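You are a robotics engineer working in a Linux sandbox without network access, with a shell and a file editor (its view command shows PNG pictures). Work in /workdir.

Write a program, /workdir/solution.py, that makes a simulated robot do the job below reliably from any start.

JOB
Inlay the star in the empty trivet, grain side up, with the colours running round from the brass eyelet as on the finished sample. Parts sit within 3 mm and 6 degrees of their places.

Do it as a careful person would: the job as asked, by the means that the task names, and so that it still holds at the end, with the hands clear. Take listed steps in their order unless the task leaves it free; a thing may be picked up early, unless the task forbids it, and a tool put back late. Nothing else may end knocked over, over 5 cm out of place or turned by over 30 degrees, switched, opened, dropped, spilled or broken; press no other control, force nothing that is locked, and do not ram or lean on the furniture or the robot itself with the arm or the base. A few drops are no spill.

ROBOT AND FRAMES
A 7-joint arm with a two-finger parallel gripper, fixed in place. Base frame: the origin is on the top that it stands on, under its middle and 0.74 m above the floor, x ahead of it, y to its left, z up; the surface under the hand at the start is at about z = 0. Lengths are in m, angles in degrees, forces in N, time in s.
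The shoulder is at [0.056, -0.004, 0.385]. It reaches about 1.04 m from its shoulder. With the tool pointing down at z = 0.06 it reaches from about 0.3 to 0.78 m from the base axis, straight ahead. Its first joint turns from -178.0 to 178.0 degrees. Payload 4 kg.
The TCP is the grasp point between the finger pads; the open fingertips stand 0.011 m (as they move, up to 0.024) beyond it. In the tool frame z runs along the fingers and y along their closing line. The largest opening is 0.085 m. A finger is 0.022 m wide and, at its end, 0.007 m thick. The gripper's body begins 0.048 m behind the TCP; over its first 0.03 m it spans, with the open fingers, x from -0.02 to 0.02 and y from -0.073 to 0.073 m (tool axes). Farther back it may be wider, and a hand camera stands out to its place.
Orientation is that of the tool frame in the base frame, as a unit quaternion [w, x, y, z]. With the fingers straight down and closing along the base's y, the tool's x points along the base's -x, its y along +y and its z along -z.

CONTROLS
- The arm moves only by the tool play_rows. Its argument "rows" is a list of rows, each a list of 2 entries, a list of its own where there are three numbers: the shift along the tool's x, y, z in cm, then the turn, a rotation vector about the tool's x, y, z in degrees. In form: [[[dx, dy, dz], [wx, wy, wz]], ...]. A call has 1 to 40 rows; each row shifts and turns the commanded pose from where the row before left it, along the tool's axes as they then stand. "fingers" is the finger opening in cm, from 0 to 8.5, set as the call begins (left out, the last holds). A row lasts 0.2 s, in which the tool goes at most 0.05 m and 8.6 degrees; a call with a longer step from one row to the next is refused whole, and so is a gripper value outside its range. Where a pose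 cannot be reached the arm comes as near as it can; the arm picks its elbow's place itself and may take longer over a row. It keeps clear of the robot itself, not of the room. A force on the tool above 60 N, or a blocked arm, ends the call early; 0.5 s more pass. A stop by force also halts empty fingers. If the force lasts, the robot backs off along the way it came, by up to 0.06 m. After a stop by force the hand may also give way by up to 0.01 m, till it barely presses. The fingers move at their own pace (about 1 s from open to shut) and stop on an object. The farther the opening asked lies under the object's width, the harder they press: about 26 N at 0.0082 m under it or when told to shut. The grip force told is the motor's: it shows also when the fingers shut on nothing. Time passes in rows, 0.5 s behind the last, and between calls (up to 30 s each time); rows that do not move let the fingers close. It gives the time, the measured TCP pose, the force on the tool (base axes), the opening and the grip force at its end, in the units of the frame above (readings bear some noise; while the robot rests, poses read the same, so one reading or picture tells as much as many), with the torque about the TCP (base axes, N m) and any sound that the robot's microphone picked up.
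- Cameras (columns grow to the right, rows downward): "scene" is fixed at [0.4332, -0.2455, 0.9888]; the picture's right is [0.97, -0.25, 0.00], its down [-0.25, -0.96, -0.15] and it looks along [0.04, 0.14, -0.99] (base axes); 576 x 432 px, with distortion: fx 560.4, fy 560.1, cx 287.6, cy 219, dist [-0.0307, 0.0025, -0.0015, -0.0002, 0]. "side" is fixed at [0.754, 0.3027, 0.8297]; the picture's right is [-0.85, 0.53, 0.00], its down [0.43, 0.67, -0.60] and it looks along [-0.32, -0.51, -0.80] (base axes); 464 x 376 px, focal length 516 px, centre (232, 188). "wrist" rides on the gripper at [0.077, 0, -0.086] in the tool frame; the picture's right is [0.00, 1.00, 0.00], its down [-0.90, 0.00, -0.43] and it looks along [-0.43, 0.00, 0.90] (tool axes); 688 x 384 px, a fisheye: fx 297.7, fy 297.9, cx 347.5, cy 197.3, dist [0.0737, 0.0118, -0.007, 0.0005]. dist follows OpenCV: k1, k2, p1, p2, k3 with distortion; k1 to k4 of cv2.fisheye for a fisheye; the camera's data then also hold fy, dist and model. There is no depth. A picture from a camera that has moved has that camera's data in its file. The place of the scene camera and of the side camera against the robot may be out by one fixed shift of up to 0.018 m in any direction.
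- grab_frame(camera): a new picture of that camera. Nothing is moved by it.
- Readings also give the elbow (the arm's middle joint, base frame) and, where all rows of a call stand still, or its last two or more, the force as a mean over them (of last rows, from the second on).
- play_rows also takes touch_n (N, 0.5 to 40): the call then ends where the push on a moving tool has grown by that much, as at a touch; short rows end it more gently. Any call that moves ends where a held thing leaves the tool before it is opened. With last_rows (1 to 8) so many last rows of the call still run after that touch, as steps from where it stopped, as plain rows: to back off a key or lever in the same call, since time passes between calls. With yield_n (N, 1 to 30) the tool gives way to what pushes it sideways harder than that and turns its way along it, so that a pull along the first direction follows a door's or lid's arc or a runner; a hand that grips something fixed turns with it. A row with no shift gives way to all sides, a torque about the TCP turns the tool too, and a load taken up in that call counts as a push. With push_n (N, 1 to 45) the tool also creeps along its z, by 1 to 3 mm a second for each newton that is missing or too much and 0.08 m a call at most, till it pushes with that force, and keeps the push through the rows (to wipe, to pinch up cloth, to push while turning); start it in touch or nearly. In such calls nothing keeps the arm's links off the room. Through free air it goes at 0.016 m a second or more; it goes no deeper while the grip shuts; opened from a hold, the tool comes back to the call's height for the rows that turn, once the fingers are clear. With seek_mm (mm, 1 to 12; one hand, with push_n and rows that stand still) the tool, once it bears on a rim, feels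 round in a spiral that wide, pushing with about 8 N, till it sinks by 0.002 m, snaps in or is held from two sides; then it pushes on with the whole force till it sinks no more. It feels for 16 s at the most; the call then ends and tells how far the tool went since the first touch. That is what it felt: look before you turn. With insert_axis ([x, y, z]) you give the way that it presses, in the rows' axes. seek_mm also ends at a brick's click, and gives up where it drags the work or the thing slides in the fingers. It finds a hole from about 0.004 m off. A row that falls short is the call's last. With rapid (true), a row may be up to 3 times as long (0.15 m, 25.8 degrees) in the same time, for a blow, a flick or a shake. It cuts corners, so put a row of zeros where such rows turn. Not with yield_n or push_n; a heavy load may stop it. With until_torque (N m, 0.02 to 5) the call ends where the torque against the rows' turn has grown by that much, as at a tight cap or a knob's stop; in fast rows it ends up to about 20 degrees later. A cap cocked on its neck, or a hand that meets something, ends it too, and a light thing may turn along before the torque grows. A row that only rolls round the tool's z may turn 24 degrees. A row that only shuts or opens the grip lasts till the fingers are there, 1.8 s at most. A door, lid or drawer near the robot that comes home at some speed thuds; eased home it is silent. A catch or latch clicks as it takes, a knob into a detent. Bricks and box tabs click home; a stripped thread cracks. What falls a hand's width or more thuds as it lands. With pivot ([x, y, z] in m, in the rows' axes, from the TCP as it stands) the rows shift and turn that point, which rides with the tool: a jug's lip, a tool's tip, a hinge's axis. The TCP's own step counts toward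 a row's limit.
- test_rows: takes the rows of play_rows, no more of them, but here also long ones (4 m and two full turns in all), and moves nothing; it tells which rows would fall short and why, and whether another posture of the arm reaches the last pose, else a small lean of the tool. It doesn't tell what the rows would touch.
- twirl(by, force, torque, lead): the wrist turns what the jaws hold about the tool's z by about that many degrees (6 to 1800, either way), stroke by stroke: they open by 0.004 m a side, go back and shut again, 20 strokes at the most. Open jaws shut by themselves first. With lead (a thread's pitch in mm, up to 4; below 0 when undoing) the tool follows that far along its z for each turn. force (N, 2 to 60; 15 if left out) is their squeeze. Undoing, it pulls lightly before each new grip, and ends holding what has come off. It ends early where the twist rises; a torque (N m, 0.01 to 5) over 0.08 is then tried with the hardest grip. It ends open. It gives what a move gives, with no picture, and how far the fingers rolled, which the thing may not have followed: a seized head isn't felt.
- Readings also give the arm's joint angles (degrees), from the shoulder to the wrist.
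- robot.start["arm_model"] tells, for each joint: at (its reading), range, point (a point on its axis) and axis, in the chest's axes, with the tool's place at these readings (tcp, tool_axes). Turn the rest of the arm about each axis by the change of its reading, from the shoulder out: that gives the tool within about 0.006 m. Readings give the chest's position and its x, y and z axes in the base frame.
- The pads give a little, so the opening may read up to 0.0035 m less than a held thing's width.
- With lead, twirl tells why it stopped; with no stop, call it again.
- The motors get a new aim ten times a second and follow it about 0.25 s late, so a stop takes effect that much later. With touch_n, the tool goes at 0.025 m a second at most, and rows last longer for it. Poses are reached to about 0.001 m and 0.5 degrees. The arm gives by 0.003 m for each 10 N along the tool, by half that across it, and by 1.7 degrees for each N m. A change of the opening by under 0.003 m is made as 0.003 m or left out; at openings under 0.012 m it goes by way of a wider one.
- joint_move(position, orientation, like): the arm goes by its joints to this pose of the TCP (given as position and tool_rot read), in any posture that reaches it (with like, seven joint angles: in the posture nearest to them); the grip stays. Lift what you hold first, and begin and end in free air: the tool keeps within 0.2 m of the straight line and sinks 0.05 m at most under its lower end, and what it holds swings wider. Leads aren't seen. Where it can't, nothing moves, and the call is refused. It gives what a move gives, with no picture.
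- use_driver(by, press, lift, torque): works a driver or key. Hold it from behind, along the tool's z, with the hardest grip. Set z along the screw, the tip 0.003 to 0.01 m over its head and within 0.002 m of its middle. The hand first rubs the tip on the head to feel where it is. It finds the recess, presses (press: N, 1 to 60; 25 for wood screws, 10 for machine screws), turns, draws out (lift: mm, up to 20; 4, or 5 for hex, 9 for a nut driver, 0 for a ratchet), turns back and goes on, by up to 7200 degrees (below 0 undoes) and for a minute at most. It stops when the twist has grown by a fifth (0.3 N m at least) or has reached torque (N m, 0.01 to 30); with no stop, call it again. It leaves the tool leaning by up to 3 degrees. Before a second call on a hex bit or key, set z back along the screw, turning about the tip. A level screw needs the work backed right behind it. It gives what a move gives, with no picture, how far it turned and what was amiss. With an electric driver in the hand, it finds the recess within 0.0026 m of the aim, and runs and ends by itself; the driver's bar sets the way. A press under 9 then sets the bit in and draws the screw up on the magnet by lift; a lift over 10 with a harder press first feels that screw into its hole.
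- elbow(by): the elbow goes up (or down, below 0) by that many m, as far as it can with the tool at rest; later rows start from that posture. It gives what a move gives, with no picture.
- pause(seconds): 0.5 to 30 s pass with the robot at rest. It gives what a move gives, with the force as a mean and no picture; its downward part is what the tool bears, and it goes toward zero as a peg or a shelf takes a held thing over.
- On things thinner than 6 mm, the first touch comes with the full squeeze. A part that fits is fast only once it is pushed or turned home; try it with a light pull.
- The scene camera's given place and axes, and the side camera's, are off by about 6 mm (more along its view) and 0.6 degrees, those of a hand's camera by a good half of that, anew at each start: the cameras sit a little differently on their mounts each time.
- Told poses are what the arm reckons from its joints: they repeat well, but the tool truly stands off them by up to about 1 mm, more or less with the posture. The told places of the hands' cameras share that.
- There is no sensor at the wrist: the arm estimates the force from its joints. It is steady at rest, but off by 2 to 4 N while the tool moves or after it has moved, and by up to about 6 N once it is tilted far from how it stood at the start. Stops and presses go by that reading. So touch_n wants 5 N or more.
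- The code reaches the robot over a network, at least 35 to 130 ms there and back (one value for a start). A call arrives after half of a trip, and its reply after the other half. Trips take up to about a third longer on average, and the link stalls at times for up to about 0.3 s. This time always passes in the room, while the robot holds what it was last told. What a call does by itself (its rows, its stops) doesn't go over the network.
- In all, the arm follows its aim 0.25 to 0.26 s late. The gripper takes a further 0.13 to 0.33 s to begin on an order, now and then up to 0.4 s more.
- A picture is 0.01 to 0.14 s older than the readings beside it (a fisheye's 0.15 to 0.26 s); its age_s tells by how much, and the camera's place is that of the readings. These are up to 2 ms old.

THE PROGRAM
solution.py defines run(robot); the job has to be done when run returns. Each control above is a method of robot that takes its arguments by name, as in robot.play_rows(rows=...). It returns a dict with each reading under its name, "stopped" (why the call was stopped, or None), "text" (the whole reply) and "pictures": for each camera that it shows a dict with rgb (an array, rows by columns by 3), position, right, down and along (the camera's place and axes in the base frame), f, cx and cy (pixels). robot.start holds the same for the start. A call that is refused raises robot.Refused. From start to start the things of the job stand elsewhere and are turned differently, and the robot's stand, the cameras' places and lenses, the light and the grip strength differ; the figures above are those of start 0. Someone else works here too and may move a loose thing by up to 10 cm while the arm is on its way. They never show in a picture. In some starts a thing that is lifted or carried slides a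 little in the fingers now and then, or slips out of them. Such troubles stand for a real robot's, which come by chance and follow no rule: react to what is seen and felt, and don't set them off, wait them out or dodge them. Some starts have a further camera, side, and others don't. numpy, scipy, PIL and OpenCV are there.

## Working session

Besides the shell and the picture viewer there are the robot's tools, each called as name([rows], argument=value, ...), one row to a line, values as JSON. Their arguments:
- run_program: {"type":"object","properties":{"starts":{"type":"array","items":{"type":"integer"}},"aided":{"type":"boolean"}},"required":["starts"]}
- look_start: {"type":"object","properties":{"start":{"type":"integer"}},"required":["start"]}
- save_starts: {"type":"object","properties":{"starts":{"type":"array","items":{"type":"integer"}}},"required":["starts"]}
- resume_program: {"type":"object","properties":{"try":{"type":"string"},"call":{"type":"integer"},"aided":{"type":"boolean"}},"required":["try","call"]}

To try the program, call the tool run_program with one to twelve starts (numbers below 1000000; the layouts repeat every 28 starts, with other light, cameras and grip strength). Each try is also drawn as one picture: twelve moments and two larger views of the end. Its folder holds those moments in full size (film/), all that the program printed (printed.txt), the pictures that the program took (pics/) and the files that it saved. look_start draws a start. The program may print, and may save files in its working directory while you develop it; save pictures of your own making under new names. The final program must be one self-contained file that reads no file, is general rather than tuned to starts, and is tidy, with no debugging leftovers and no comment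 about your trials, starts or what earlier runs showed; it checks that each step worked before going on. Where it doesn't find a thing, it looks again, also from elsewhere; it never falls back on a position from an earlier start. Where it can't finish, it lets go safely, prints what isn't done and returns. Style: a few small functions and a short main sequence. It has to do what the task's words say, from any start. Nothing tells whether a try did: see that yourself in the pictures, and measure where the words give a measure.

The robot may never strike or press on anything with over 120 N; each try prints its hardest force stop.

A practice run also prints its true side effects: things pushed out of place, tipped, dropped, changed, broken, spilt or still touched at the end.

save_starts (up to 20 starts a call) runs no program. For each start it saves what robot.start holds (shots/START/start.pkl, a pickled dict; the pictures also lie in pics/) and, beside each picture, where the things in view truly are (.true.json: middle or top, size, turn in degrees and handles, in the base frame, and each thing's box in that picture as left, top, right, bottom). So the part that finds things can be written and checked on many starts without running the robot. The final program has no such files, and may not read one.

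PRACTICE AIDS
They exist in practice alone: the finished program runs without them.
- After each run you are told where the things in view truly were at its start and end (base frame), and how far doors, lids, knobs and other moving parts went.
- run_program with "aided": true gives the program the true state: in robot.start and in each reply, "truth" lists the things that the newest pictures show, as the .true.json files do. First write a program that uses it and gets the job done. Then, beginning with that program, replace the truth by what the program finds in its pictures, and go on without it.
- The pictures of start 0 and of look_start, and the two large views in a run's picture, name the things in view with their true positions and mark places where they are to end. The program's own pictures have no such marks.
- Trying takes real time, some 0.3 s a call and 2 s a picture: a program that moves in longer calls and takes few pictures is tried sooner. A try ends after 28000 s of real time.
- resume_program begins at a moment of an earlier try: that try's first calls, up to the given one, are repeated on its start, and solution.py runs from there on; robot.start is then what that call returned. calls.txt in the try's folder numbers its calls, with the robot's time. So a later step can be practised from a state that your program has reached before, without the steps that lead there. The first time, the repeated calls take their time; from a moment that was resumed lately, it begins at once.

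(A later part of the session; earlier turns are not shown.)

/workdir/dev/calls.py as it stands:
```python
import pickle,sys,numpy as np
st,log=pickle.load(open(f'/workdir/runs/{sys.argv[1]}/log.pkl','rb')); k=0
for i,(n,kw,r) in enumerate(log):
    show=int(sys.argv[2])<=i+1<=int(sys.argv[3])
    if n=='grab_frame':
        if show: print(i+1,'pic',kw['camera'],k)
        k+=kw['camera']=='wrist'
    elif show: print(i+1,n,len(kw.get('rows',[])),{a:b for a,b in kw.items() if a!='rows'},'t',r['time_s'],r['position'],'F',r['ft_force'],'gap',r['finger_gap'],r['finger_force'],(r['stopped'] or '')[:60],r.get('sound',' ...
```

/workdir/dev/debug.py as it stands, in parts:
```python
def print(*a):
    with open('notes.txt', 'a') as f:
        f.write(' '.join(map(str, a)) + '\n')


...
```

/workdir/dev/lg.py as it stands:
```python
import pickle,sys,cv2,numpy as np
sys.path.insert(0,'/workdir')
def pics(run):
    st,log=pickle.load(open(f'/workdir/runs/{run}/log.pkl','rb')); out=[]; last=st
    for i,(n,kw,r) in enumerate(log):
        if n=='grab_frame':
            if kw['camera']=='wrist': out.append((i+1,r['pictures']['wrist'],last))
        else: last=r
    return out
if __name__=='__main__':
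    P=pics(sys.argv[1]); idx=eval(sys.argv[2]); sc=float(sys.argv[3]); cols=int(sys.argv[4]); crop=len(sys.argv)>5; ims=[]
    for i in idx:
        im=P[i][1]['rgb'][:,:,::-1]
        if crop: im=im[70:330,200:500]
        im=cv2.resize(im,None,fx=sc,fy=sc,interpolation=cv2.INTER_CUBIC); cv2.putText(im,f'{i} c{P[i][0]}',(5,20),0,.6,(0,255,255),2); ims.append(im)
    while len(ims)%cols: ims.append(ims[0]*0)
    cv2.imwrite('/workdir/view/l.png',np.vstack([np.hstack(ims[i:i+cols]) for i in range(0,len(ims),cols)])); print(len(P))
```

run_program(starts=[5,7,8,10,15,18,25])

```text
start 5: the program ran to its end; ended at 478 s after 263 calls; force stops 0; side effects: none; picture: runs/015_start5/film.png
truly, at the start (base frame, m): leather diamond middle [0.591, -0.27, 0.016], turned 24.0 degrees; leather diamond middle [0.594, 0.033, 0.016], turned 117.0 degrees; leather diamond middle [0.722, -0.132, 0.016], turned 24.0 degrees; leather diamond middle [0.713, 0.017, 0.016], turned 117.0 degrees; leather diamond middle [0.637, 0.083, 0.016], turned 117.0 degrees; leather diamond middle [0.657, -0.201, 0.016], turned 24.0 degrees; leather diamond middle [0.669, -0.033, 0.016], turned 117.0 degrees; leather diamond middle [0.526, -0.339, 0.016], turned 24.0 degrees; leaflet middle [0.183, -0.48, 0.133], turned -135.0 degrees; cap nut middle [0.195, -0.234, 0.01], turned -45.0 degrees; leather washer middle [0.149, -0.279, 0.004], turned -135.0 degrees; leather washer middle [0.149, -0.189, 0.004], turned -135.0 degrees; leather washer middle [0.104, -0.325, 0.004], turned -135.0 degrees; leather washer middle [0.104, -0.234, 0.004], turned -135.0 degrees; leather trivet middle [0.506, -0.109, 0.013], turned 45.0 degrees; leather washer middle [0.059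, -0.279, 0.004], turned -135.0 degrees
truly, at the end (base frame, m): leather diamond middle [0.523, -0.151, 0.015], turned 112.0 degrees; leather diamond middle [0.523, -0.067, 0.015], turned 68.0 degrees; leather diamond middle [0.548, -0.092, 0.015], turned 23.0 degrees; leather diamond middle [0.548, -0.126, 0.015], turned -23.0 degrees; leather diamond middle [0.489, -0.067, 0.015], turned 113.0 degrees; leather diamond middle [0.488, -0.151, 0.015], turned -113.0 degrees; leather diamond middle [0.464, -0.126, 0.015], turned -157.0 degrees; leather diamond middle [0.464, -0.091, 0.015], turned -22.0 degrees; leather trivet middle [0.506, -0.109, 0.013], turned 45.0 degrees; short inlay rest middle [0.654, 0.025, 0.007], turned 49.0 degrees; long inlay rest middle [0.625, -0.236, 0.007], turned 46.0 degrees; finished sample middle [0.396, 0.133, 0.005], turned 37.0 degrees; cap nut middle [0.195, -0.234, 0.01], turned -45.0 degrees

start 7: the program ran to its end; ended at 498 s after 271 calls; force stops 0; side effects: none; picture: runs/015_start7/film.png
truly, at the start (base frame, m): leather diamond middle [0.661, -0.215, 0.016], turned 24.0 degrees; leather diamond middle [0.592, 0.041, 0.016], turned 113.0 degrees; leather diamond middle [0.791, -0.076, 0.016], turned 24.0 degrees; leather diamond middle [0.709, 0.017, 0.016], turned 113.0 degrees; leather diamond middle [0.638, 0.087, 0.016], turned 113.0 degrees; leather diamond middle [0.726, -0.146, 0.016], turned 24.0 degrees; leather diamond middle [0.663, -0.03, 0.016], turned 113.0 degrees; leather diamond middle [0.596, -0.284, 0.016], turned 24.0 degrees; leather trivet middle [0.506, -0.109, 0.013], turned 45.0 degrees; short inlay rest middle [0.651, 0.029, 0.007], turned 45.0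 degrees; long inlay rest middle [0.694, -0.18, 0.007], turned 47.0 degrees; finished sample middle [0.33, 0.133, 0.005], turned 63.0 degrees; cap nut middle [0.195, -0.234, 0.01], turned -45.0 degrees
truly, at the end (base frame, m): leather diamond middle [0.524, -0.152, 0.015], turned -67.0 degrees; leather diamond middle [0.489, -0.152, 0.015], turned -112.0 degrees; leather diamond middle [0.549, -0.092, 0.015], turned -157.0 degrees; leather diamond middle [0.548, -0.127, 0.015], turned -23.0 degrees; leather diamond middle [0.489, -0.068, 0.015], turned 113.0 degrees; leather diamond middle [0.524, -0.068, 0.015], turned 67.0 degrees; leather diamond middle [0.464, -0.127, 0.015], turned -157.0 degrees; leather diamond middle [0.464, -0.092, 0.015], turned -22.0 degrees; leather trivet middle [0.506, -0.11, 0.013], turned 45.0 degrees; short inlay rest middle [0.652, 0.029, 0.007], turned 45.0 degrees; long inlay rest middle [0.695, -0.181, 0.007], turned 47.0 degrees; finished sample middle [0.33, 0.133, 0.005], turned 63.0 degrees; cap nut middle [0.195, -0.234, 0.01], turned -45.0 degrees; leather washer middle [0.149, -0.189, 0.004], turned -135.0 degrees

start 8: the program ran to its end; ended at 565 s after 311 calls; force stops 0; side effects: none; picture: runs/015_start8/film.png
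truly, at the start (base frame, m): leather diamond middle [0.48, -0.234, 0.016], turned 19.0 degrees; leather diamond middle [0.45, 0.04, 0.016], turned 113.0 degrees; leather diamond middle [0.623, -0.109, 0.016], turned 19.0 degrees; leather diamond middle [0.568, 0.016, 0.016], turned 113.0 degrees; leather diamond middle [0.497, 0.087, 0.016], turned 113.0 degrees; leather diamond middle [0.551, -0.171, 0.016], turned 19.0 degrees; leather diamond middle [0.521, -0.03, 0.016], turned 113.0 degrees; leather diamond middle [0.408, -0.296, 0.016], turned 19.0 degrees; short inlay rest middle [0.509, 0.028, 0.007], turned 45.0 degrees; long inlay rest middle [0.515, -0.202, 0.007], turned 41.0 degrees; leather trivet middle [0.364, -0.11, 0.013], turned 45.0 degrees
truly, at the end (base frame, m): leather diamond middle [0.382, -0.152, 0.015], turned 112.0 degrees; leather diamond middle [0.347, -0.152, 0.015], turned -112.0 degrees; leather diamond middle [0.406, -0.093, 0.015], turned 23.0 degrees; leather diamond middle [0.406, -0.127, 0.015], turned -22.0 degrees; leather diamond middle [0.347, -0.068, 0.015], turned 112.0 degrees; leather diamond middle [0.382, -0.068, 0.015], turned 68.0 degrees; leather diamond middle [0.323, -0.128, 0.015], turned 23.0 degrees; leather diamond middle [0.322, -0.093, 0.015], turned -22.0 degrees; leather trivet middle [0.364, -0.11, 0.013], turned 45.0 degrees; long inlay rest middle [0.516, -0.203, 0.007], turned 41.0 degrees; short inlay rest middle [0.51, 0.028, 0.007], turned 45.0 degrees; finished sample middle [0.26, 0.185, 0.005], turned 57.0 degrees; cap nut middle [0.053, -0.234, 0.01], turned -45.0 degrees; leather washer middle [0.008, -0.189, 0.004], turned -135.0 degrees

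start 10: the program ran to its end; ended at 3889 s after 1107 calls; force stops 0; side effects: none; picture: runs/015_start10/film.png
truly, at the start (base frame, m): leather diamond middle [0.523, -0.352, 0.016], turned 24.0 degrees; leather diamond middle [0.523, -0.027, 0.016], turned 109.0 degrees; leather diamond middle [0.654, -0.215, 0.016], turned 24.0 degrees; leather diamond middle [0.638, -0.058, 0.016], turned 109.0 degrees; leather diamond middle [0.572, 0.017, 0.016], turned 109.0 degrees; leather diamond middle [0.588, -0.283, 0.016], turned 24.0 degrees; leather diamond middle [0.589, -0.102, 0.016], turned 109.0 degrees; leather diamond middle [0.457, -0.421, 0.016], turned 24.0 degrees; leather trivet middle [0.435, -0.18, 0.013], turned 45.0 degrees; short inlay rest middle [0.58, -0.043, 0.007], turned 41.0 degrees; long inlay rest middle [0.555, -0.318, 0.007], turned 46.0 degrees
truly, at the end (base frame, m): leather diamond middle [0.453, -0.222, 0.015], turned -67.0 degrees; leather diamond middle [0.453, -0.138, 0.015], turned 68.0 degrees; leather diamond middle [0.478, -0.162, 0.015], turned 22.0 degrees; leather diamond middle [0.353, -0.176, 0.021], turned 90.0 degrees; leather diamond middle [0.415, -0.138, 0.029], turned 90.0 degrees; leather diamond middle [0.419, -0.221, 0.015], turned -112.0 degrees; leather diamond middle [0.394, -0.197, 0.015], turned 22.0 degrees; leather diamond middle [0.477, -0.197, 0.015], turned 157.0 degrees; finished sample middle [0.312, 0.114, 0.005], turned 14.0 degrees

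start 15: the program ran to its end; ended at 799 s after 391 calls; force stops 0; side effects: none; picture: runs/015_start15/film.png
truly, at the start (base frame, m): leather diamond middle [0.573, -0.247, 0.016], turned 21.0 degrees; leather diamond middle [0.526, 0.049, 0.016], turned 113.0 degrees; leather diamond middle [0.712, -0.117, 0.016], turned 21.0 degrees; leather diamond middle [0.644, 0.027, 0.016], turned 113.0 degrees; leather diamond middle [0.572, 0.097, 0.016], turned 113.0 degrees; leather diamond middle [0.643, -0.182, 0.016], turned 21.0 degrees; leather diamond middle [0.598, -0.02, 0.016], turned 113.0 degrees; leather diamond middle [0.504, -0.311, 0.016], turned 21.0 degrees; short inlay rest middle [0.585, 0.038, 0.007], turned 46.0 degrees; finished sample middle [0.249, 0.111, 0.005], turned 41.0 degrees; leather trivet middle [0.435, -0.11, 0.013], turned 45.0 degrees
truly, at the end (base frame, m): leather diamond middle [0.453, -0.151, 0.015], turned 113.0 degrees; leather diamond middle [0.418, -0.151, 0.015], turned -112.0 degrees; leather diamond middle [0.477, -0.092, 0.015], turned 23.0 degrees; leather diamond middle [0.477, -0.126, 0.015], turned 158.0 degrees; leather diamond middle [0.419, -0.067, 0.015], turned 113.0 degrees; leather diamond middle [0.453, -0.067, 0.015], turned 67.0 degrees; leather diamond middle [0.393, -0.126, 0.015], turned -157.0 degrees; leather diamond middle [0.393, -0.091, 0.015], turned -22.0 degrees; leather trivet middle [0.435, -0.109, 0.013], turned 45.0 degrees; short inlay rest middle [0.586, 0.038, 0.007], turned 46.0 degrees; long inlay rest middle [0.61, -0.215, 0.007], turned 43.0 degrees; finished sample middle [0.249, 0.111, 0.005], turned 41.0 degrees; cap nut middle [0.124, -0.234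, 0.01], turned -45.0 degrees

start 18: the program ran to its end; ended at 663 s after 341 calls; force stops 0; side effects: none; picture: runs/015_start18/film.png
truly, at the start (base frame, m): leather diamond middle [0.518, -0.343, 0.016], turned 20.0 degrees; leather diamond middle [0.57, 0.014, 0.016], turned 116.0 degrees; leather diamond middle [0.659, -0.215, 0.016], turned 20.0 degrees; leather diamond middle [0.688, -0.003, 0.016], turned 116.0 degrees; leather diamond middle [0.613, 0.064, 0.016], turned 116.0 degrees; leather diamond middle [0.589, -0.279, 0.016], turned 20.0 degrees; leather diamond middle [0.644, -0.052, 0.016], turned 116.0 degrees; leather diamond middle [0.448, -0.406, 0.016], turned 20.0 degrees; long inlay rest middle [0.553, -0.311, 0.007], turned 42.0 degrees; leather trivet middle [0.47, -0.145, 0.013], turned 45.0 degrees; leaflet middle [0.148, -0.515, 0.133], turned -135.0 degrees; cap nut middle [0.159, -0.269, 0.01], turned -45.0 degrees; leather washer middle [0.114, -0.315, 0.004], turned -135.0 degrees
truly, at the end (base frame, m): leather diamond middle [0.489, -0.187, 0.015], turned 113.0 degrees; leather diamond middle [0.489, -0.103, 0.015], turned 67.0 degrees; leather diamond middle [0.513, -0.128, 0.015], turned 22.0 degrees; leather diamond middle [0.429, -0.127, 0.015], turned 157.0 degrees; leather diamond middle [0.454, -0.103, 0.015], turned 113.0 degrees; leather diamond middle [0.454, -0.186, 0.015], turned 67.0 degrees; leather diamond middle [0.429, -0.162, 0.015], turned -157.0 degrees; leather diamond middle [0.513, -0.162, 0.015], turned 158.0 degrees; leather trivet middle [0.471, -0.145, 0.013], turned 45.0 degrees; short inlay rest middle [0.63, 0.006, 0.007], turned 48.0 degrees; long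 inlay rest middle [0.555, -0.311, 0.007], turned 42.0 degrees; finished sample middle [0.291, 0.059, 0.005], turned 43.0 degrees; cap nut middle [0.159, -0.269, 0.01], turned -45.0 degrees

start 25: the program ran to its end; ended at 603 s after 329 calls; force stops 0; side effects: none; picture: runs/015_start25/film.png
truly, at the start (base frame, m): leather diamond middle [0.652, -0.219, 0.016], turned 24.0 degrees; leather diamond middle [0.592, 0.041, 0.016], turned 113.0 degrees; leather diamond middle [0.784, -0.082, 0.016], turned 24.0 degrees; leather diamond middle [0.709, 0.017, 0.016], turned 113.0 degrees; leather diamond middle [0.638, 0.087, 0.016], turned 113.0 degrees; leather diamond middle [0.718, -0.151, 0.016], turned 24.0 degrees; leather diamond middle [0.663, -0.03, 0.016], turned 113.0 degrees; leather diamond middle [0.587, -0.288, 0.016], turned 24.0 degrees; short inlay rest middle [0.651, 0.029, 0.007], turned 45.0 degrees; leather trivet middle [0.506, -0.109, 0.013], turned 45.0 degrees; finished sample middle [0.388, 0.179, 0.005], turned 51.0 degrees; long inlay rest middle [0.685, -0.185, 0.007], turned 46.0 degrees
truly, at the end (base frame, m): leather diamond middle [0.524, -0.151, 0.015], turned 113.0 degrees; leather diamond middle [0.489, -0.152, 0.015], turned -113.0 degrees; leather diamond middle [0.549, -0.093, 0.015], turned -158.0 degrees; leather diamond middle [0.548, -0.127, 0.015], turned -23.0 degrees; leather diamond middle [0.49, -0.069, 0.015], turned 112.0 degrees; leather diamond middle [0.524, -0.068, 0.015], turned 67.0 degrees; leather diamond middle [0.465, -0.128, 0.015], turned -158.0 degrees; leather diamond middle [0.465, -0.093, 0.015], turned -23.0 degrees; leather trivet middle [0.507, -0.11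, 0.013], turned 45.0 degrees; short inlay rest middle [0.652, 0.029, 0.007], turned 45.0 degrees; long inlay rest middle [0.686, -0.185, 0.007], turned 46.0 degrees; finished sample middle [0.388, 0.179, 0.005], turned 51.0 degrees; cap nut middle [0.195, -0.234, 0.01], turned -45.0 degrees
```

```bash
cd /workdir/dev; python3 summ.py 15 | cut -c1-330 | head -40
```

```text
== 015_start10 ['Not done: no diamond is inlaid in these ', 'time 3888.3'] lean [] down [0.9, 0.2, 0.7, 0.5, 0.1, 0.6, 6.5] looks 24
  1.0 | p17 !stopped in row 12: the held thing left the tool; th
  1.1 | p24 !stopped in row 4: the held thing left the tool; the
  7.0 | p63 PROUD 16 | p72 !a loose red diamond was not found | p81 !a loose red diamond was not found | p90 !a loose red diamond was not found | p99 !a loose red diamond was not found | p108 !a loose red diamond was not found | p117 !a loose red diamond was not found | p126 !a loose red diamond was not found | p135 !a loose red
== 015_start15 ['The star is inlaid.', 'time 799.2'] lean [] down [0.5, -0.0, 0.5, 0.2, 0.8, 0.5, 0.4, 0.5] looks 17
  0.0 | p14 !stopped in row 12: the held thing left the tool; th
  0.1 | p19 DRAG [375,-108,26][-20,-3,0]
  4.0 | p44 !stopped in row 11: the held thing left the tool; th
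  4.1 | p49 DRAG [484,-147,28][9,-16,0]
  6.0 | p65 !stopped in row 11: the held thing left the tool; th
== 015_start18 ['The star is inlaid.', 'time 662.6'] lean [] down [0.4, 0.6, 1.1, 0.5, 0.5, 0.3, 0.8, 0.7] looks 20
  0.0 | p12 !stopped in row 10: the held thing left the tool; th
  3.0 | p34 !stopped in row 13: the held thing left the tool; th
  3.1 | p39 DRAG [477,-212,25][3,-16,0]
== 015_start25 ['The star is inlaid.', 'time 603.1'] lean ['5'] down [-0.2, 0.1, 0.3, 0.0, 1.8, -0.1, 0.3, 0.3] looks 23
  3.0 | p33 !the diamond slipped in the fingers
  4.0 | p50 PROUD 4
== 015_start5 ['The star is inlaid.', 'time 477.6'] lean [] down [0.3, 0.3, 0.5, 0.4, 0.3, 0.3, 0.2, 0.8] looks 18
== 015_start7 ['The star is inlaid.', 'time 498.3'] lean ['5'] down [0.5, 0.2, 0.4, 0.2, 0.4, 0.5, 0.3, 0.4] looks 22
== 015_start8 ['The star is inlaid.', 'time 564.9'] lean [] down [0.2, 0.0, 0.1, 0.1, -0.2, 0.1, 0.9, 0.7] looks 18
  1.0 | p17 !stopped in row 6: the held thing left the tool; the
  3.0 | p33 !stopped in row 7: the held thing left the tool; the
```

View /workdir/runs/015_start10/film.png

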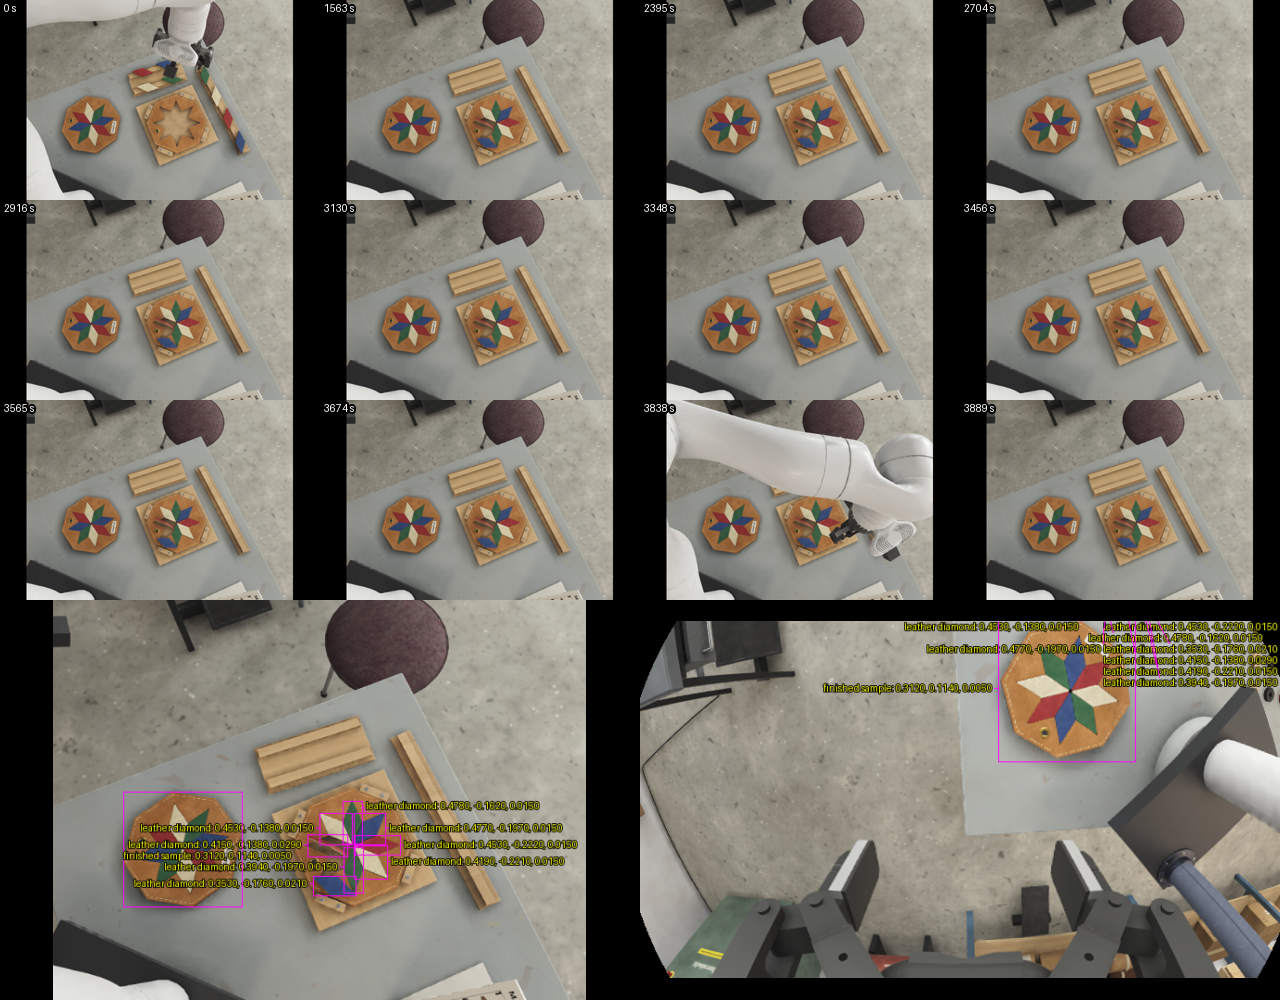

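```bash
cd /workdir/dev; grep -v "^   star\|^   err\|^   \(red\|green\|blue\|cream\)" ../runs/015_start10/notes.txt | awk '/SLOT 0 try 0/{f=1} f' | grep -n "SLOT\|Trouble\|LAID blue\|down\|FLUSH\|PROUD\|pick\|top" | head -70 | cut -c1-150; echo; awk '/SLOT 7 try 0/{f=1} f' ../runs/015_start10/notes.txt | head -48 | cut -c1-150
```

```text
1:SLOT 0 try 0 t 72.0
2:pick blue [0.6284, -0.0536, 0.018] yaw 73.5 lean 0 skew -22.5
7:  top 0.019 tilt [-2.13, 0.01] held up -0.0078 gap 0.0315 39.2 j [16.0, -20.9, -73.2]
16:  down 0.8888 [0.6, -2.5, 5.2]
17:  FLUSH 0.6992
20:  LAID blue [-0.2688, -0.0229, 0.3162]
21:SLOT 1 try 0 t 137.4
22:pick green [0.5864, -0.1016, 0.018] yaw 85.5 lean 0 skew -22.5
27:  top 0.0191 tilt [-1.92, 0.21] held up 0.1838 gap 0.0315 39.5 j [13.8, -20.3, -66.8]
28:Trouble: stopped in row 12: the held thing left the tool; the commanded pose is now the measured one
32:SLOT 1 try 1 t 181.6
33:pick green [0.3922, -0.1949, 0.018] yaw 265.5 lean 0 skew -22.5
38:  top 0.024 tilt [1.94, 0.01] held up 0.3162 gap 0.0315 39.0 j [-7.7, 26.0, 89.3]
47:Trouble: stopped in row 4: the held thing left the tool; the commanded pose is now the measured one
51:  FLUSH 0.4075
55:SLOT 2 try 0 t 244.4
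56:pick cream [0.5842, -0.2829, 0.018] yaw 46.5 lean 0 skew 22.5
61:  top 0.0192 tilt [2.98, -0.88] held up -0.2895 gap 0.0315 39.4 j [38.9, -46.0, -76.3]
70:  down 0.193 [1.2, -1.0, 2.4]
71:  FLUSH 0.2862
77:SLOT 3 try 0 t 298.0
78:pick red [0.5202, -0.3489, 0.018] yaw 1.5 lean 0 skew -22.5
83:  top 0.0191 tilt [3.73, 1.87] held up 0.1117 gap 0.0315 38.9 j [43.2, -51.5, -108.2]
92:  down 0.6778 [0.7, -0.9, 6.3]
93:  FLUSH 0.8384
101:SLOT 4 try 0 t 356.9
102:pick blue [0.4522, -0.4209, 0.018] yaw 181.5 lean 0 skew -22.5
107:  top 0.0191 tilt [2.48, 0.29] held up 0.2885 gap 0.0315 38.7 j [-5.1, 7.0, 43.3]
124:  down 0.5491 [0.7, -1.6, 2.7]
125:  FLUSH 0.4137
134:  LAID blue [-1.25, -0.26, -1.12]
135:SLOT 5 try 0 t 410.1
136:pick green [0.6522, -0.2129, 0.018] yaw 46.5 lean 0 skew 22.5
141:  top 0.0192 tilt [2.69, 0.42] held up 0.1849 gap 0.0315 38.4 j [30.1, -35.0, -93.1]
154:  down 0.1432 [2.5, -1.9, 3.7]
155:  FLUSH 0.2689
164:  LAID blue [0.517, -0.2157, 0.3089]
167:SLOT 6 try 0 t 462.8
168:pick cream [0.5222, -0.0249, 0.018] yaw 85.5 lean 0 skew -22.5
173:  top 0.0195 tilt [-2.15, -1.08] held up -0.8 gap 0.0315 39.3 j [16.1, -30.3, -63.9]
186:  down 0.5611 [1.6, -1.3, 2.3]
187:  FLUSH 0.5498
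196:  LAID blue [0.2342, -0.2436, 0.3386]
201:SLOT 7 try 0 t 510.1
202:pick red [0.5702, 0.0151, 0.018] yaw 85.5 lean 0 skew -22.5
207:  top 0.0193 tilt [-1.7, -0.0] held up 0.2005 gap 0.0315 38.9 j [18.5, -28.4, -72.3]
232:  down 6.46 [7.8, 5.3, 39.0]
233:  PROUD 15.85
243:Trouble: a loose red diamond was not found
253:Trouble: a loose red diamond was not found
263:Trouble: a loose red diamond was not found
273:Trouble: a loose red diamond was not found
283:Trouble: a loose red diamond was not found
293:Trouble: a loose red diamond was not found
303:Trouble: a loose red diamond was not found
313:Trouble: a loose red diamond was not found
323:Trouble: a loose red diamond was not found
333:Trouble: a loose red diamond was not found
343:Trouble: a loose red diamond was not found
353:Trouble: a loose red diamond was not found
363:Trouble: a loose red diamond was not found
373:Trouble: a loose red diamond was not found
383:Trouble: a loose red diamond was not found
393:Trouble: a loose red diamond was not found
403:Trouble: a loose red diamond was not found
413:Trouble: a loose red diamond was not found
423:Trouble: a loose red diamond was not found
433:Trouble: a loose red diamond was not found
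443:Trouble: a loose red diamond was not found
453:Trouble: a loose red diamond was not found

SLOT 7 try 0 t 510.1
pick red [0.5702, 0.0151, 0.018] yaw 85.5 lean 0 skew -22.5
    pic 56 call 270
   fit red [571.84, 17.23, 18.79, 109.0, -1.45, -1.01] [9.0, 9.0, 9.0, 9.0]
    pic 57 call 277
   fit red [571.9, 16.58, 19.32, 108.67, -1.7, -0.0] [9.0, 9.0, 9.0, 9.0]
  top 0.0193 tilt [-1.7, -0.0] held up 0.2005 gap 0.0315 38.9 j [18.5, -28.4, -72.3]
    pic 58 call 282
   fit red [418.41, -138.8, 35.32, 90.04, 0.0, 1.06] [8.0, 9.0, 7.0, 7.0]
  inhand [-0.916, -0.0048, -0.0001] [0.06, 0.0, 1.06]
   star [434.92, -179.03, 17.33, 135.0] [17.0, 22.0, 14.0, 11.0]
  error [-0.18, 0.07, -8.99] -0.0357 -1.06
   err [1.88, 0.63, 2.19] j [7.9, -25.6, -44.3]
    pic 59 call 284
   fit red [419.86, -138.76, 28.52, 89.95, 0.0, 0.98] [7.0, 8.0, 8.0, 8.0]
  inhand [-0.2512, 0.2382, -0.0] [0.0069, 0.0, 0.9772]
   star [434.83, -179.43, 17.19, 134.99] [16.0, 23.0, 14.0, 9.0]
  error [-1.72, -0.36, -2.33] 0.0434 -0.9772
   err [1.72, 0.26, 2.13] j [7.7, -25.6, -44.1]
    pic 60 call 286
   fit red [419.95, -138.84, 28.32, 89.96, 0.0, 1.19] [9.0, 7.0, 7.0, 8.0]
  inhand [-0.2727, 0.1467, -0.0] [-0.03, 0.0, 1.19]
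   star [434.8, -179.23, 17.01, 135.04] [16.0, 23.0, 14.0, 9.0]
  error [-1.87, -0.09, -2.31] 0.082 -1.19
   err [1.67, -0.01, 2.21] j [7.3, -25.7, -43.9]
    pic 61 call 288
   fit red [419.9, -138.7, 28.22, 90.13, 0.0, 0.99] [8.0, 8.0, 8.0, 8.0]
  inhand [-0.5183, -0.0017, -0.0] [0.066, 0.0, 0.9917]
   star [434.8, -179.22, 17.15, 135.05] [16.0, 23.0, 14.0, 9.0]
  error [-1.83, -0.24, -2.07] -0.0803 -0.9917
   err [1.53, 0.24, 1.97] j [7.3, -25.7, -43.9]
    pic 62 call 290
   fit red [419.68, -138.8, 28.12, 90.12, 0.0, 1.01] [9.0, 9.0, 8.0, 7.0]
  inhand [-0.4087, -0.0839, -0.0] [0.13, 0.0, 1.01]
   star [434.59, -179.32, 17.04, 135.08] [16.0, 23.0, 14.0, 7.0]
  error [-1.85, -0.23, -2.08] -0.0391 -1.01
   err [1.35, 0.23, 1.68] j [7.0, -25.7, -43.7]
    pic 63 call 292
   fit red [419.46, -138.96, 27.72, 90.18, 0.0, 0.91] [9.0, 6.0, 8.0, 7.0]
  inhand [-0.2533, -0.3587, -0.0] [0.2312, 0.0, 0.9119]
   star [434.41, -179.56, 16.76, 135.09] [16.0, 23.0, 14.0, 10.0]
  error [-1.8, -0.33, -1.96] -0.0883 -0.9119
  down 6.46 [7.8, 5.3, 39.0]
   err [-6.75, -1.55, 1.16] j [6.1, -25.8, -42.6]
  PROUD 15.85
   err [-1.73, 1.74, -5.78] j [16.4, -21.6, -47.5]
    pic 64 call 303
   star [435.22, -178.77, 17.98, 134.97] [27.0, 28.0, 16.0, 21.0]
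```

```bash
cd /workdir/dev; python3 lg.py 015_start10 "[55,58,59,63,64,65]" 1.4 3 c; python3 calls.py 015_start10 279 302 | cut -c1-170
```

```text
343
279 play_rows 2 {'fingers': 2.5} t 532.9 [0.5718, 0.017, 0.0376] F [2.3, -1.6, 3.2] gap 0.0315 38.9  
280 play_rows 2 {} t 533.9 [0.5718, 0.0163, 0.0537] F [0.7, -0.9, 0.2] gap 0.0315 39.2  
281 play_rows 16 {} t 537.7 [0.4184, -0.1393, 0.0536] F [1.5, -0.8, 1.8] gap 0.0315 38.4  
282 pic wrist 58
283 play_rows 5 {} t 539.5 [0.4201, -0.1386, 0.0468] F [1.0, -0.6, 5.8] gap 0.0315 38.2  
284 pic wrist 59
285 play_rows 5 {} t 541.3 [0.4201, -0.1387, 0.0466] F [2.4, 0.6, 11.8] gap 0.0315 39.4  
286 pic wrist 60
287 play_rows 5 {} t 543.1 [0.4199, -0.1388, 0.0465] F [4.9, 1.2, 15.2] gap 0.0315 38.1  
288 pic wrist 61
289 play_rows 5 {} t 544.9 [0.4196, -0.1388, 0.0464] F [5.8, 1.0, 19.5] gap 0.0315 39.1  
290 pic wrist 62
291 play_rows 5 {} t 546.6 [0.4191, -0.1388, 0.046] F [7.8, 3.0, 23.5] gap 0.0315 39.3  
292 pic wrist 63
293 play_rows 8 {} t 549.0 [0.4189, -0.139, 0.0457] F [7.8, 5.3, 39.0] gap 0.0315 39.4  
294 play_rows 2 {'fingers': 4.0} t 551.5 [0.4187, -0.139, 0.0463] F [0.8, -1.5, 2.0] gap 0.0403 0.0  
295 play_rows 1 {} t 552.5 [0.4096, -0.1394, 0.0426] F [1.5, 0.0, 10.7] gap 0.042 2.4  
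296 play_rows 5 {'fingers': 0} t 554.7 [0.4106, -0.1401, 0.05] F [-3.4, -1.6, 27.4] gap 0.0137 42.1  
297 play_rows 20 {'touch_n': 6} t 556.1 [0.412, -0.1417, 0.0555] F [0.9, -1.4, 15.6] gap 0.0057 40.4 stopped in row 4: the force on the tool changed by as much a 
298 pause 0 {'seconds': 0.5} t 557.2 [0.412, -0.1417, 0.0555] F [2.6, -1.8, 14.5] gap 0.0057 40.2  
299 play_rows 6 {} t 559.0 [0.4119, -0.1416, 0.0554] F [1.8, -1.7, 19.6] gap 0.0057 40.0  
300 play_rows 22 {} t 564.0 [0.4155, -0.1393, 0.0556] F [-3.5, -0.6, 21.1] gap 0.0057 39.8  
301 play_rows 1 {} t 564.8 [0.4156, -0.1393, 0.0556] F [-3.0, -0.4, 18.8] gap 0.0057 40.2  
302 play_rows 11 {'fingers': 8.5} t 567.6 [0.4338, -0.1531, 0.1163] F [-0.3, -0.5, 1.5] gap 0.0853 0.1  
```

View /workdir/view/l.png

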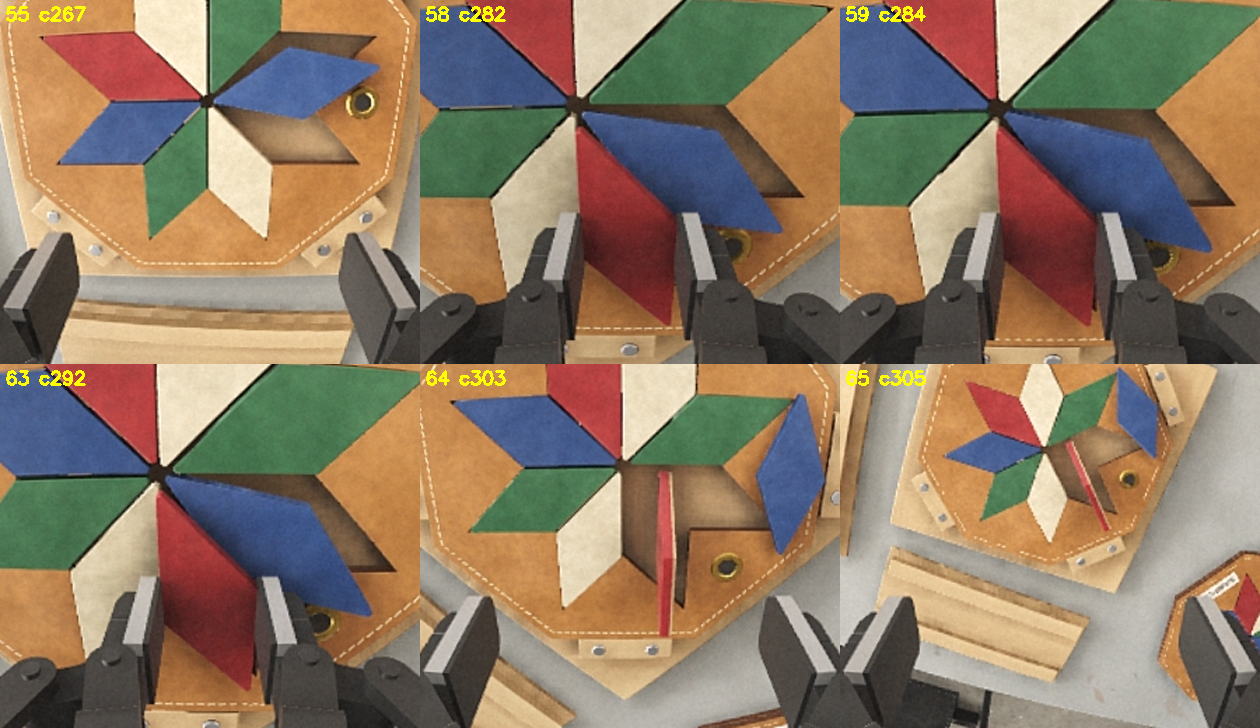

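```bash
cd /workdir/dev; python3 lg.py 015_start10 "[15,18,22,23,24,25,26,27]" 1.05 4 c; awk '/SLOT 1 try 1/{f=1} f' ../runs/015_start10/notes.txt | head -32 | cut -c1-130; python3 calls.py 015_start10 82 104 | cut -c1-150
```

```text
343
SLOT 1 try 1 t 181.6
pick green [0.3922, -0.1949, 0.018] yaw 265.5 lean 0 skew -22.5
   err [0.45, -1.08, 0.52] j [-13.3, 24.1, 93.3]
    pic 21 call 88
   fit green [391.66, -196.42, 24.31, 105.45, -0.26, -0.69] [9.0, 9.0, 9.0, 9.0]
    pic 22 call 95
   fit green [391.97, -195.87, 23.99, 105.32, 1.94, 0.01] [9.0, 9.0, 9.0, 8.0]
  top 0.024 tilt [1.94, 0.01] held up 0.3162 gap 0.0315 39.0 j [-7.7, 26.0, 89.3]
    pic 23 call 100
   fit green [392.64, -196.06, 39.39, 180.33, 0.0, 1.53] [5.0, 9.0, 9.0, 9.0]
  inhand [-0.9659, -0.2391, -0.0027] [0.41, 0.0, 1.53]
   star [433.66, -179.53, 17.79, 134.96] [17.0, 17.0, 17.0, 28.0]
  error [0.7, -0.13, -12.6] -0.3664 -1.53
    pic 24 call 102
   fit green [392.95, -196.43, 26.29, 180.17, 0.0, 1.23] [5.0, 9.0, 9.0, 9.0]
  inhand [-1.06, -0.27, -0.0] [0.62, 0.0, 1.23]
   star [433.72, -179.6, 17.63, 134.95] [16.0, 15.0, 16.0, 27.0]
  error [0.4571, 0.1714, 0.3387] -0.216 -1.23
Trouble: stopped in row 4: the held thing left the tool; the commanded pose is now the measured one
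    pic 25 call 108
   star [433.77, -179.43, 18.11, 134.98] [28.0, 22.0, 28.0, 27.0]
   fit green [394.39, -196.5, 18.11, 202.1, 0.0, 0.0] [9.0, 9.0, 9.0, 0.0]
  LAID green [-1.51, 0.72, -0.38]
  FLUSH 0.4075
    pic 26 call 116
   star [433.51, -179.56, 18.01, 134.97] [28.0, 22.0, 28.0, 27.0]
   fit green [392.11, -196.83, 18.01, 201.89, 0.0, 0.0] [9.0, 9.0, 9.0, 9.0]
  LAID green [0.4335, 0.1337, -0.5791]
SLOT 2 try 0 t 244.4
pick cream [0.5842, -0.2829, 0.018] yaw 46.5 lean 0 skew 22.5
    pic 27 call 119
   fit cream [586.95, -283.6, 20.82, 23.99, 2.77, -0.29] [9.0, 9.0, 9.0, 9.0]
82 play_rows 30 {'fingers': 8.5} t 181.6 [0.4345, -0.179, 0.2725] F [1.5, -1.0, 0.5] gap 0.0853 0.0  
83 pic wrist 20
84 pic scene 21
85 pic side 21
86 play_rows 15 {'fingers': 4.0} t 197.4 [0.3923, -0.1945, 0.0944] F [1.4, -0.5, 1.6] gap 0.0397 0.0  
87 play_rows 5 {} t 199.0 [0.3926, -0.196, 0.0956] F [1.2, -0.2, 0.9] gap 0.0397 0.1  
88 pic wrist 21
89 play_rows 7 {'fingers': 0} t 201.5 [0.3913, -0.1963, 0.0559] F [1.2, -1.3, 2.2] gap 0.0 34.0  
90 play_rows 18 {'touch_n': 6} t 204.3 [0.3918, -0.1965, 0.0471] F [0.8, -1.0, 4.0] gap 0.0 32.3 stopped in row 11: the force on the tool changed by a
91 pause 0 {'seconds': 0.5} t 205.4 [0.3919, -0.1965, 0.0471] F [1.0, -1.1, 3.9] gap 0.0 31.3  
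92 play_rows 6 {} t 207.2 [0.3919, -0.1966, 0.0468] F [0.4, -1.1, 7.5] gap 0.0 31.8  
93 play_rows 1 {} t 208.1 [0.3911, -0.1957, 0.0519] F [1.3, -1.2, 1.1] gap 0.0 33.6  
94 play_rows 5 {'fingers': 4.0} t 210.5 [0.3911, -0.1957, 0.0519] F [1.3, -1.1, 1.3] gap 0.0399 0.0  
95 pic wrist 22
96 play_rows 10 {} t 213.2 [0.3914, -0.1969, 0.0422] F [1.0, -0.6, 3.0] gap 0.0399 0.0  
97 play_rows 2 {'fingers': 2.5} t 215.3 [0.3913, -0.1967, 0.0414] F [1.5, -0.2, 3.1] gap 0.0315 39.0  
98 play_rows 2 {} t 216.4 [0.3916, -0.1958, 0.0564] F [0.1, -1.5, -0.3] gap 0.0315 39.6  
99 play_rows 16 {} t 220.2 [0.3927, -0.1963, 0.0568] F [1.3, -1.5, 1.9] gap 0.0315 39.7  
100 pic wrist 23
101 play_rows 6 {} t 222.2 [0.3931, -0.1967, 0.0437] F [1.6, -1.5, 2.0] gap 0.0315 38.9  
102 pic wrist 24
103 play_rows 6 {} t 223.4 [0.3947, -0.1966, 0.0414] F [2.8, -2.1, 3.9] gap 0.0212 0.1 stopped in row 4: the held thing left the tool; the commande 
104 pause 0 {'seconds': 0.5} t 224.6 [0.3946, -0.1965, 0.0413] F [1.6, -1.4, 1.4] gap 0.0252 0.1  
```

View /workdir/view/l.png

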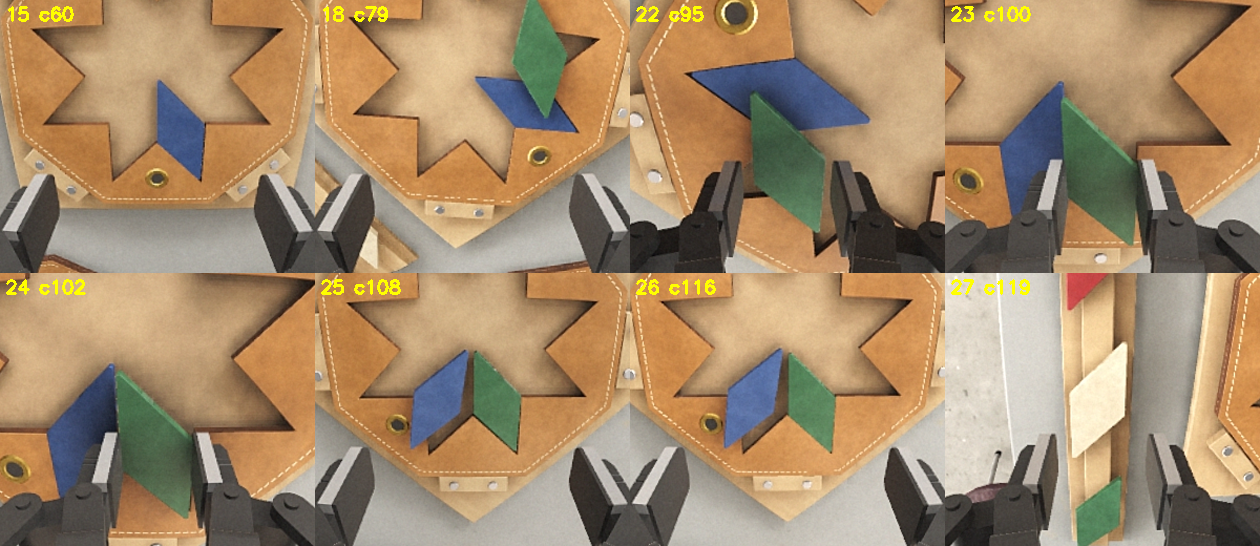

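```bash
cd /workdir/dev; cat > an13.py <<'EOF'
import glob,sys,re
for d in sorted(glob.glob('/workdir/runs/*_start*')):
    if int(d.split('/')[-1][:3])<int(sys.argv[1]): continue
    try: L=[l.strip() for l in open(d+'/notes.txt')]
    except: continue
    slots=set(); out=[]; n=0
    for i,l in enumerate(L):
        if l.startswith('SLOT'): slots.add(l.split()[1])
        if l.startswith('FLUSH'):
            j=i+1; k=0; seen=0; pic=None
            while j<len(L) and not L[j].startswith(('SLOT','FLUSH','PROUD','Trouble','The star','red','green','blue','cream')):
                if L[j].startswith('pic'):
                    if pic: break
                    pic=L[j].split()[1]
                k+=L[j].startswith('LAID') and 'None' not in L[j]; j+=1
            n+=len(slots)
            if k!=len(slots): out.append((pic,k,len(slots)))
    print(d[-12:],n,out)
EOF
python3 an13.py 12; grep -B8 -A3 "slipped in the fingers" ../runs/015_start25/notes.txt | cut -c1-140; grep -B16 -A8 PROUD ../runs/015_start25/notes.txt | grep -v "star\|pic" | cut -c1-140
```

```text
/012_start17 36 []
s/012_start2 36 []
/012_start23 44 [(None, 2, 3), (None, 4, 5)]
s/012_start6 36 []
s/013_start4 36 []
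s/013_start9 36 []
s/014_start2 28 []
s/014_start4 21 []
/015_start10 28 [('26', 1, 2), ('31', 2, 3), ('36', 3, 4), ('43', 4, 5), ('49', 5, 6), ('55', 6, 7)]
/015_start15 36 []
/015_start18 36 []
/015_start25 44 []
s/015_start5 36 []
s/015_start7 36 []
s/015_start8 36 []
  error [1.22, -4.33, -1.22] 3.92 5.62
    pic 32 call 141
   fit red [522.3, -154.55, 26.71, 318.41, 0.0, 4.83] [9.0, 3.0, 4.0, 3.0]
  inhand [-2.57, -2.77, 0.17] [3.89, 0.0, 4.83]
   star [504.54, -109.89, 18.1, 134.95] [22.0, 14.0, 13.0, 14.0]
  error [-1.1, 4.35, 0.39] -3.46 -4.83
    pic 33 call 143
   fit red [520.88, -151.31, 27.74, 318.2, 0.0, 3.47] [8.0, 2.0, 4.0, 1.0]
Trouble: the diamond slipped in the fingers
    pic 34 call 149
   star [504.73, -110.03, 18.51, 134.97] [28.0, 28.0, 28.0, 28.0]
    pic 35 call 151
   fit blue [545.48, -127.83, 35.73, 314.94, 0.0, 1.09] [9.0, 3.0, 9.0, 9.0]
  inhand [-0.4532, -0.6759, -0.0006] [-0.18, 0.0, 1.09]
  error [0.47, 0.46, -8.4] 0.0814 -1.09
   fit blue [547.21, -127.89, 27.33, 315.0, 0.0, 3.43] [9.0, 9.0, 9.0, 7.0]
  inhand [-1.65, -0.69, -0.0] [-0.2, 0.0, 3.43]
  error [-1.28, 0.52, -0.1] 0.0166 -3.43
   fit blue [546.28, -127.03, 26.83, 315.13, 0.0, 2.84] [8.0, 9.0, 9.0, 7.0]
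  inhand [-1.94, -0.47, -0.0] [-0.08, 0.0, 2.84]
  error [-0.0812, -0.2899, 0.4756] -0.1166 -2.84
  down 1.83 [-1.3, -0.2, 7.4]
  PROUD 3.83
   fit blue [545.1, -126.38, 18.24, 337.34, 0.0, 0.0] [9.0, 7.0, 9.0, 0.0]
  LAID blue [-1.75, 0.7, -0.2]
  FLUSH 0.3742
   fit blue [464.62, -93.62, 18.63, 157.32, 0.0, 0.0] [9.0, 4.0, 9.0, 9.0]
```

```bash
cd /workdir/dev; python3 lg.py 015_start25 "[29,30,31,32,33,34]" 1.4 3 c; awk '/SLOT 3 try 0/{f=1} f' ../runs/015_start25/notes.txt | head -20 | grep -v star | cut -c1-130; awk '/slipped in the fingers/{f=1} f' ../runs/015_start25/notes.txt | head -34 | grep -v "star\|LAID" | cut -c1-130
```

```text
69
SLOT 3 try 0 t 239.5
pick red [0.6512, -0.2177, 0.018] yaw 226.5 lean 0 skew 22.5
    pic 28 call 125
   fit red [651.57, -220.11, 19.18, 23.67, 2.32, -0.36] [9.0, 9.0, 9.0, 9.0]
    pic 29 call 132
   fit red [651.86, -220.06, 19.61, 23.92, 2.75, -1.43] [9.0, 7.0, 9.0, 9.0]
  top 0.0196 tilt [2.75, -1.43] held up 0.5195 gap 0.032 18.7 j [-20.8, 24.2, 53.1]
    pic 30 call 137
   fit red [520.88, -154.81, 36.11, 319.36, 0.0, 9.65] [9.0, 4.0, 4.0, 2.0]
  inhand [-2.55, -3.06, -0.01] [4.38, 0.0, 9.65]
  error [0.59, 4.28, -8.71] -4.38 -9.65
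    pic 31 call 139
   fit red [519.9, -145.65, 28.47, 311.08, 0.0, -5.62] [8.0, 8.0, 9.0, 6.0]
  inhand [0.54, -1.02, -0.09] [0.48, 0.0, -5.62]
  error [1.22, -4.33, -1.22] 3.92 5.62
    pic 32 call 141
   fit red [522.3, -154.55, 26.71, 318.41, 0.0, 4.83] [9.0, 3.0, 4.0, 3.0]
  inhand [-2.57, -2.77, 0.17] [3.89, 0.0, 4.83]
Trouble: the diamond slipped in the fingers
    pic 34 call 149
    pic 35 call 151
    pic 36 call 153
   red [0.6527, -0.218, 0.018] 24.0 2.01
   green [0.7847, -0.084, 0.018] 24.0 1.36
   cream [0.7147, -0.154, 0.018] 18.0 0.76
   red [0.6387, 0.086, 0.018] 114.0 0.8672
   blue [0.7167, 0.02, 0.018] 114.0 0.3806
   red [0.9207, -0.184, 0.018] 90.0 0.1625
SLOT 3 try 1 t 297.7
pick red [0.6527, -0.218, 0.018] yaw 226.5 lean 0 skew 22.5
   err [-0.8179, -0.9451, -0.1496] j [-17.8, 21.3, 49.8]
    pic 37 call 158
   fit red [651.68, -220.44, 18.38, 23.56, 1.0, -0.1] [9.0, 9.0, 9.0, 9.0]
    pic 38 call 165
   fit red [651.2, -220.02, 19.49, 23.98, 2.56, -1.31] [9.0, 9.0, 9.0, 9.0]
  top 0.0195 tilt [2.56, -1.31] held up -0.13 gap 0.032 19.3 j [-17.1, 20.7, 54.1]
    pic 39 call 170
   fit red [522.71, -155.44, 36.09, 319.62, 0.0, 8.99] [9.0, 3.0, 3.0, 2.0]
  inhand [-2.23, -2.57, 0.01] [4.66, 0.0, 8.99]
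  error [-1.11, 4.91, -8.7] -4.68 -8.99
    pic 40 call 172
   fit red [520.61, -146.83, 29.56, 311.0, 0.0, -5.04] [7.0, 7.0, 9.0, 7.0]
  inhand [0.56, -1.24, -0.09] [0.71, 0.0, -5.04]
  error [0.56, -3.59, -2.15] 3.99 5.04
    pic 41 call 174
   fit red [521.95, -154.16, 26.3, 318.48, 0.0, 4.34] [9.0, 4.0, 5.0, 2.0]
  inhand [-2.32, -2.93, 0.17] [4.21, 0.0, 4.34]
  error [-0.49, 3.95, 1.09] -3.5 -4.34
```

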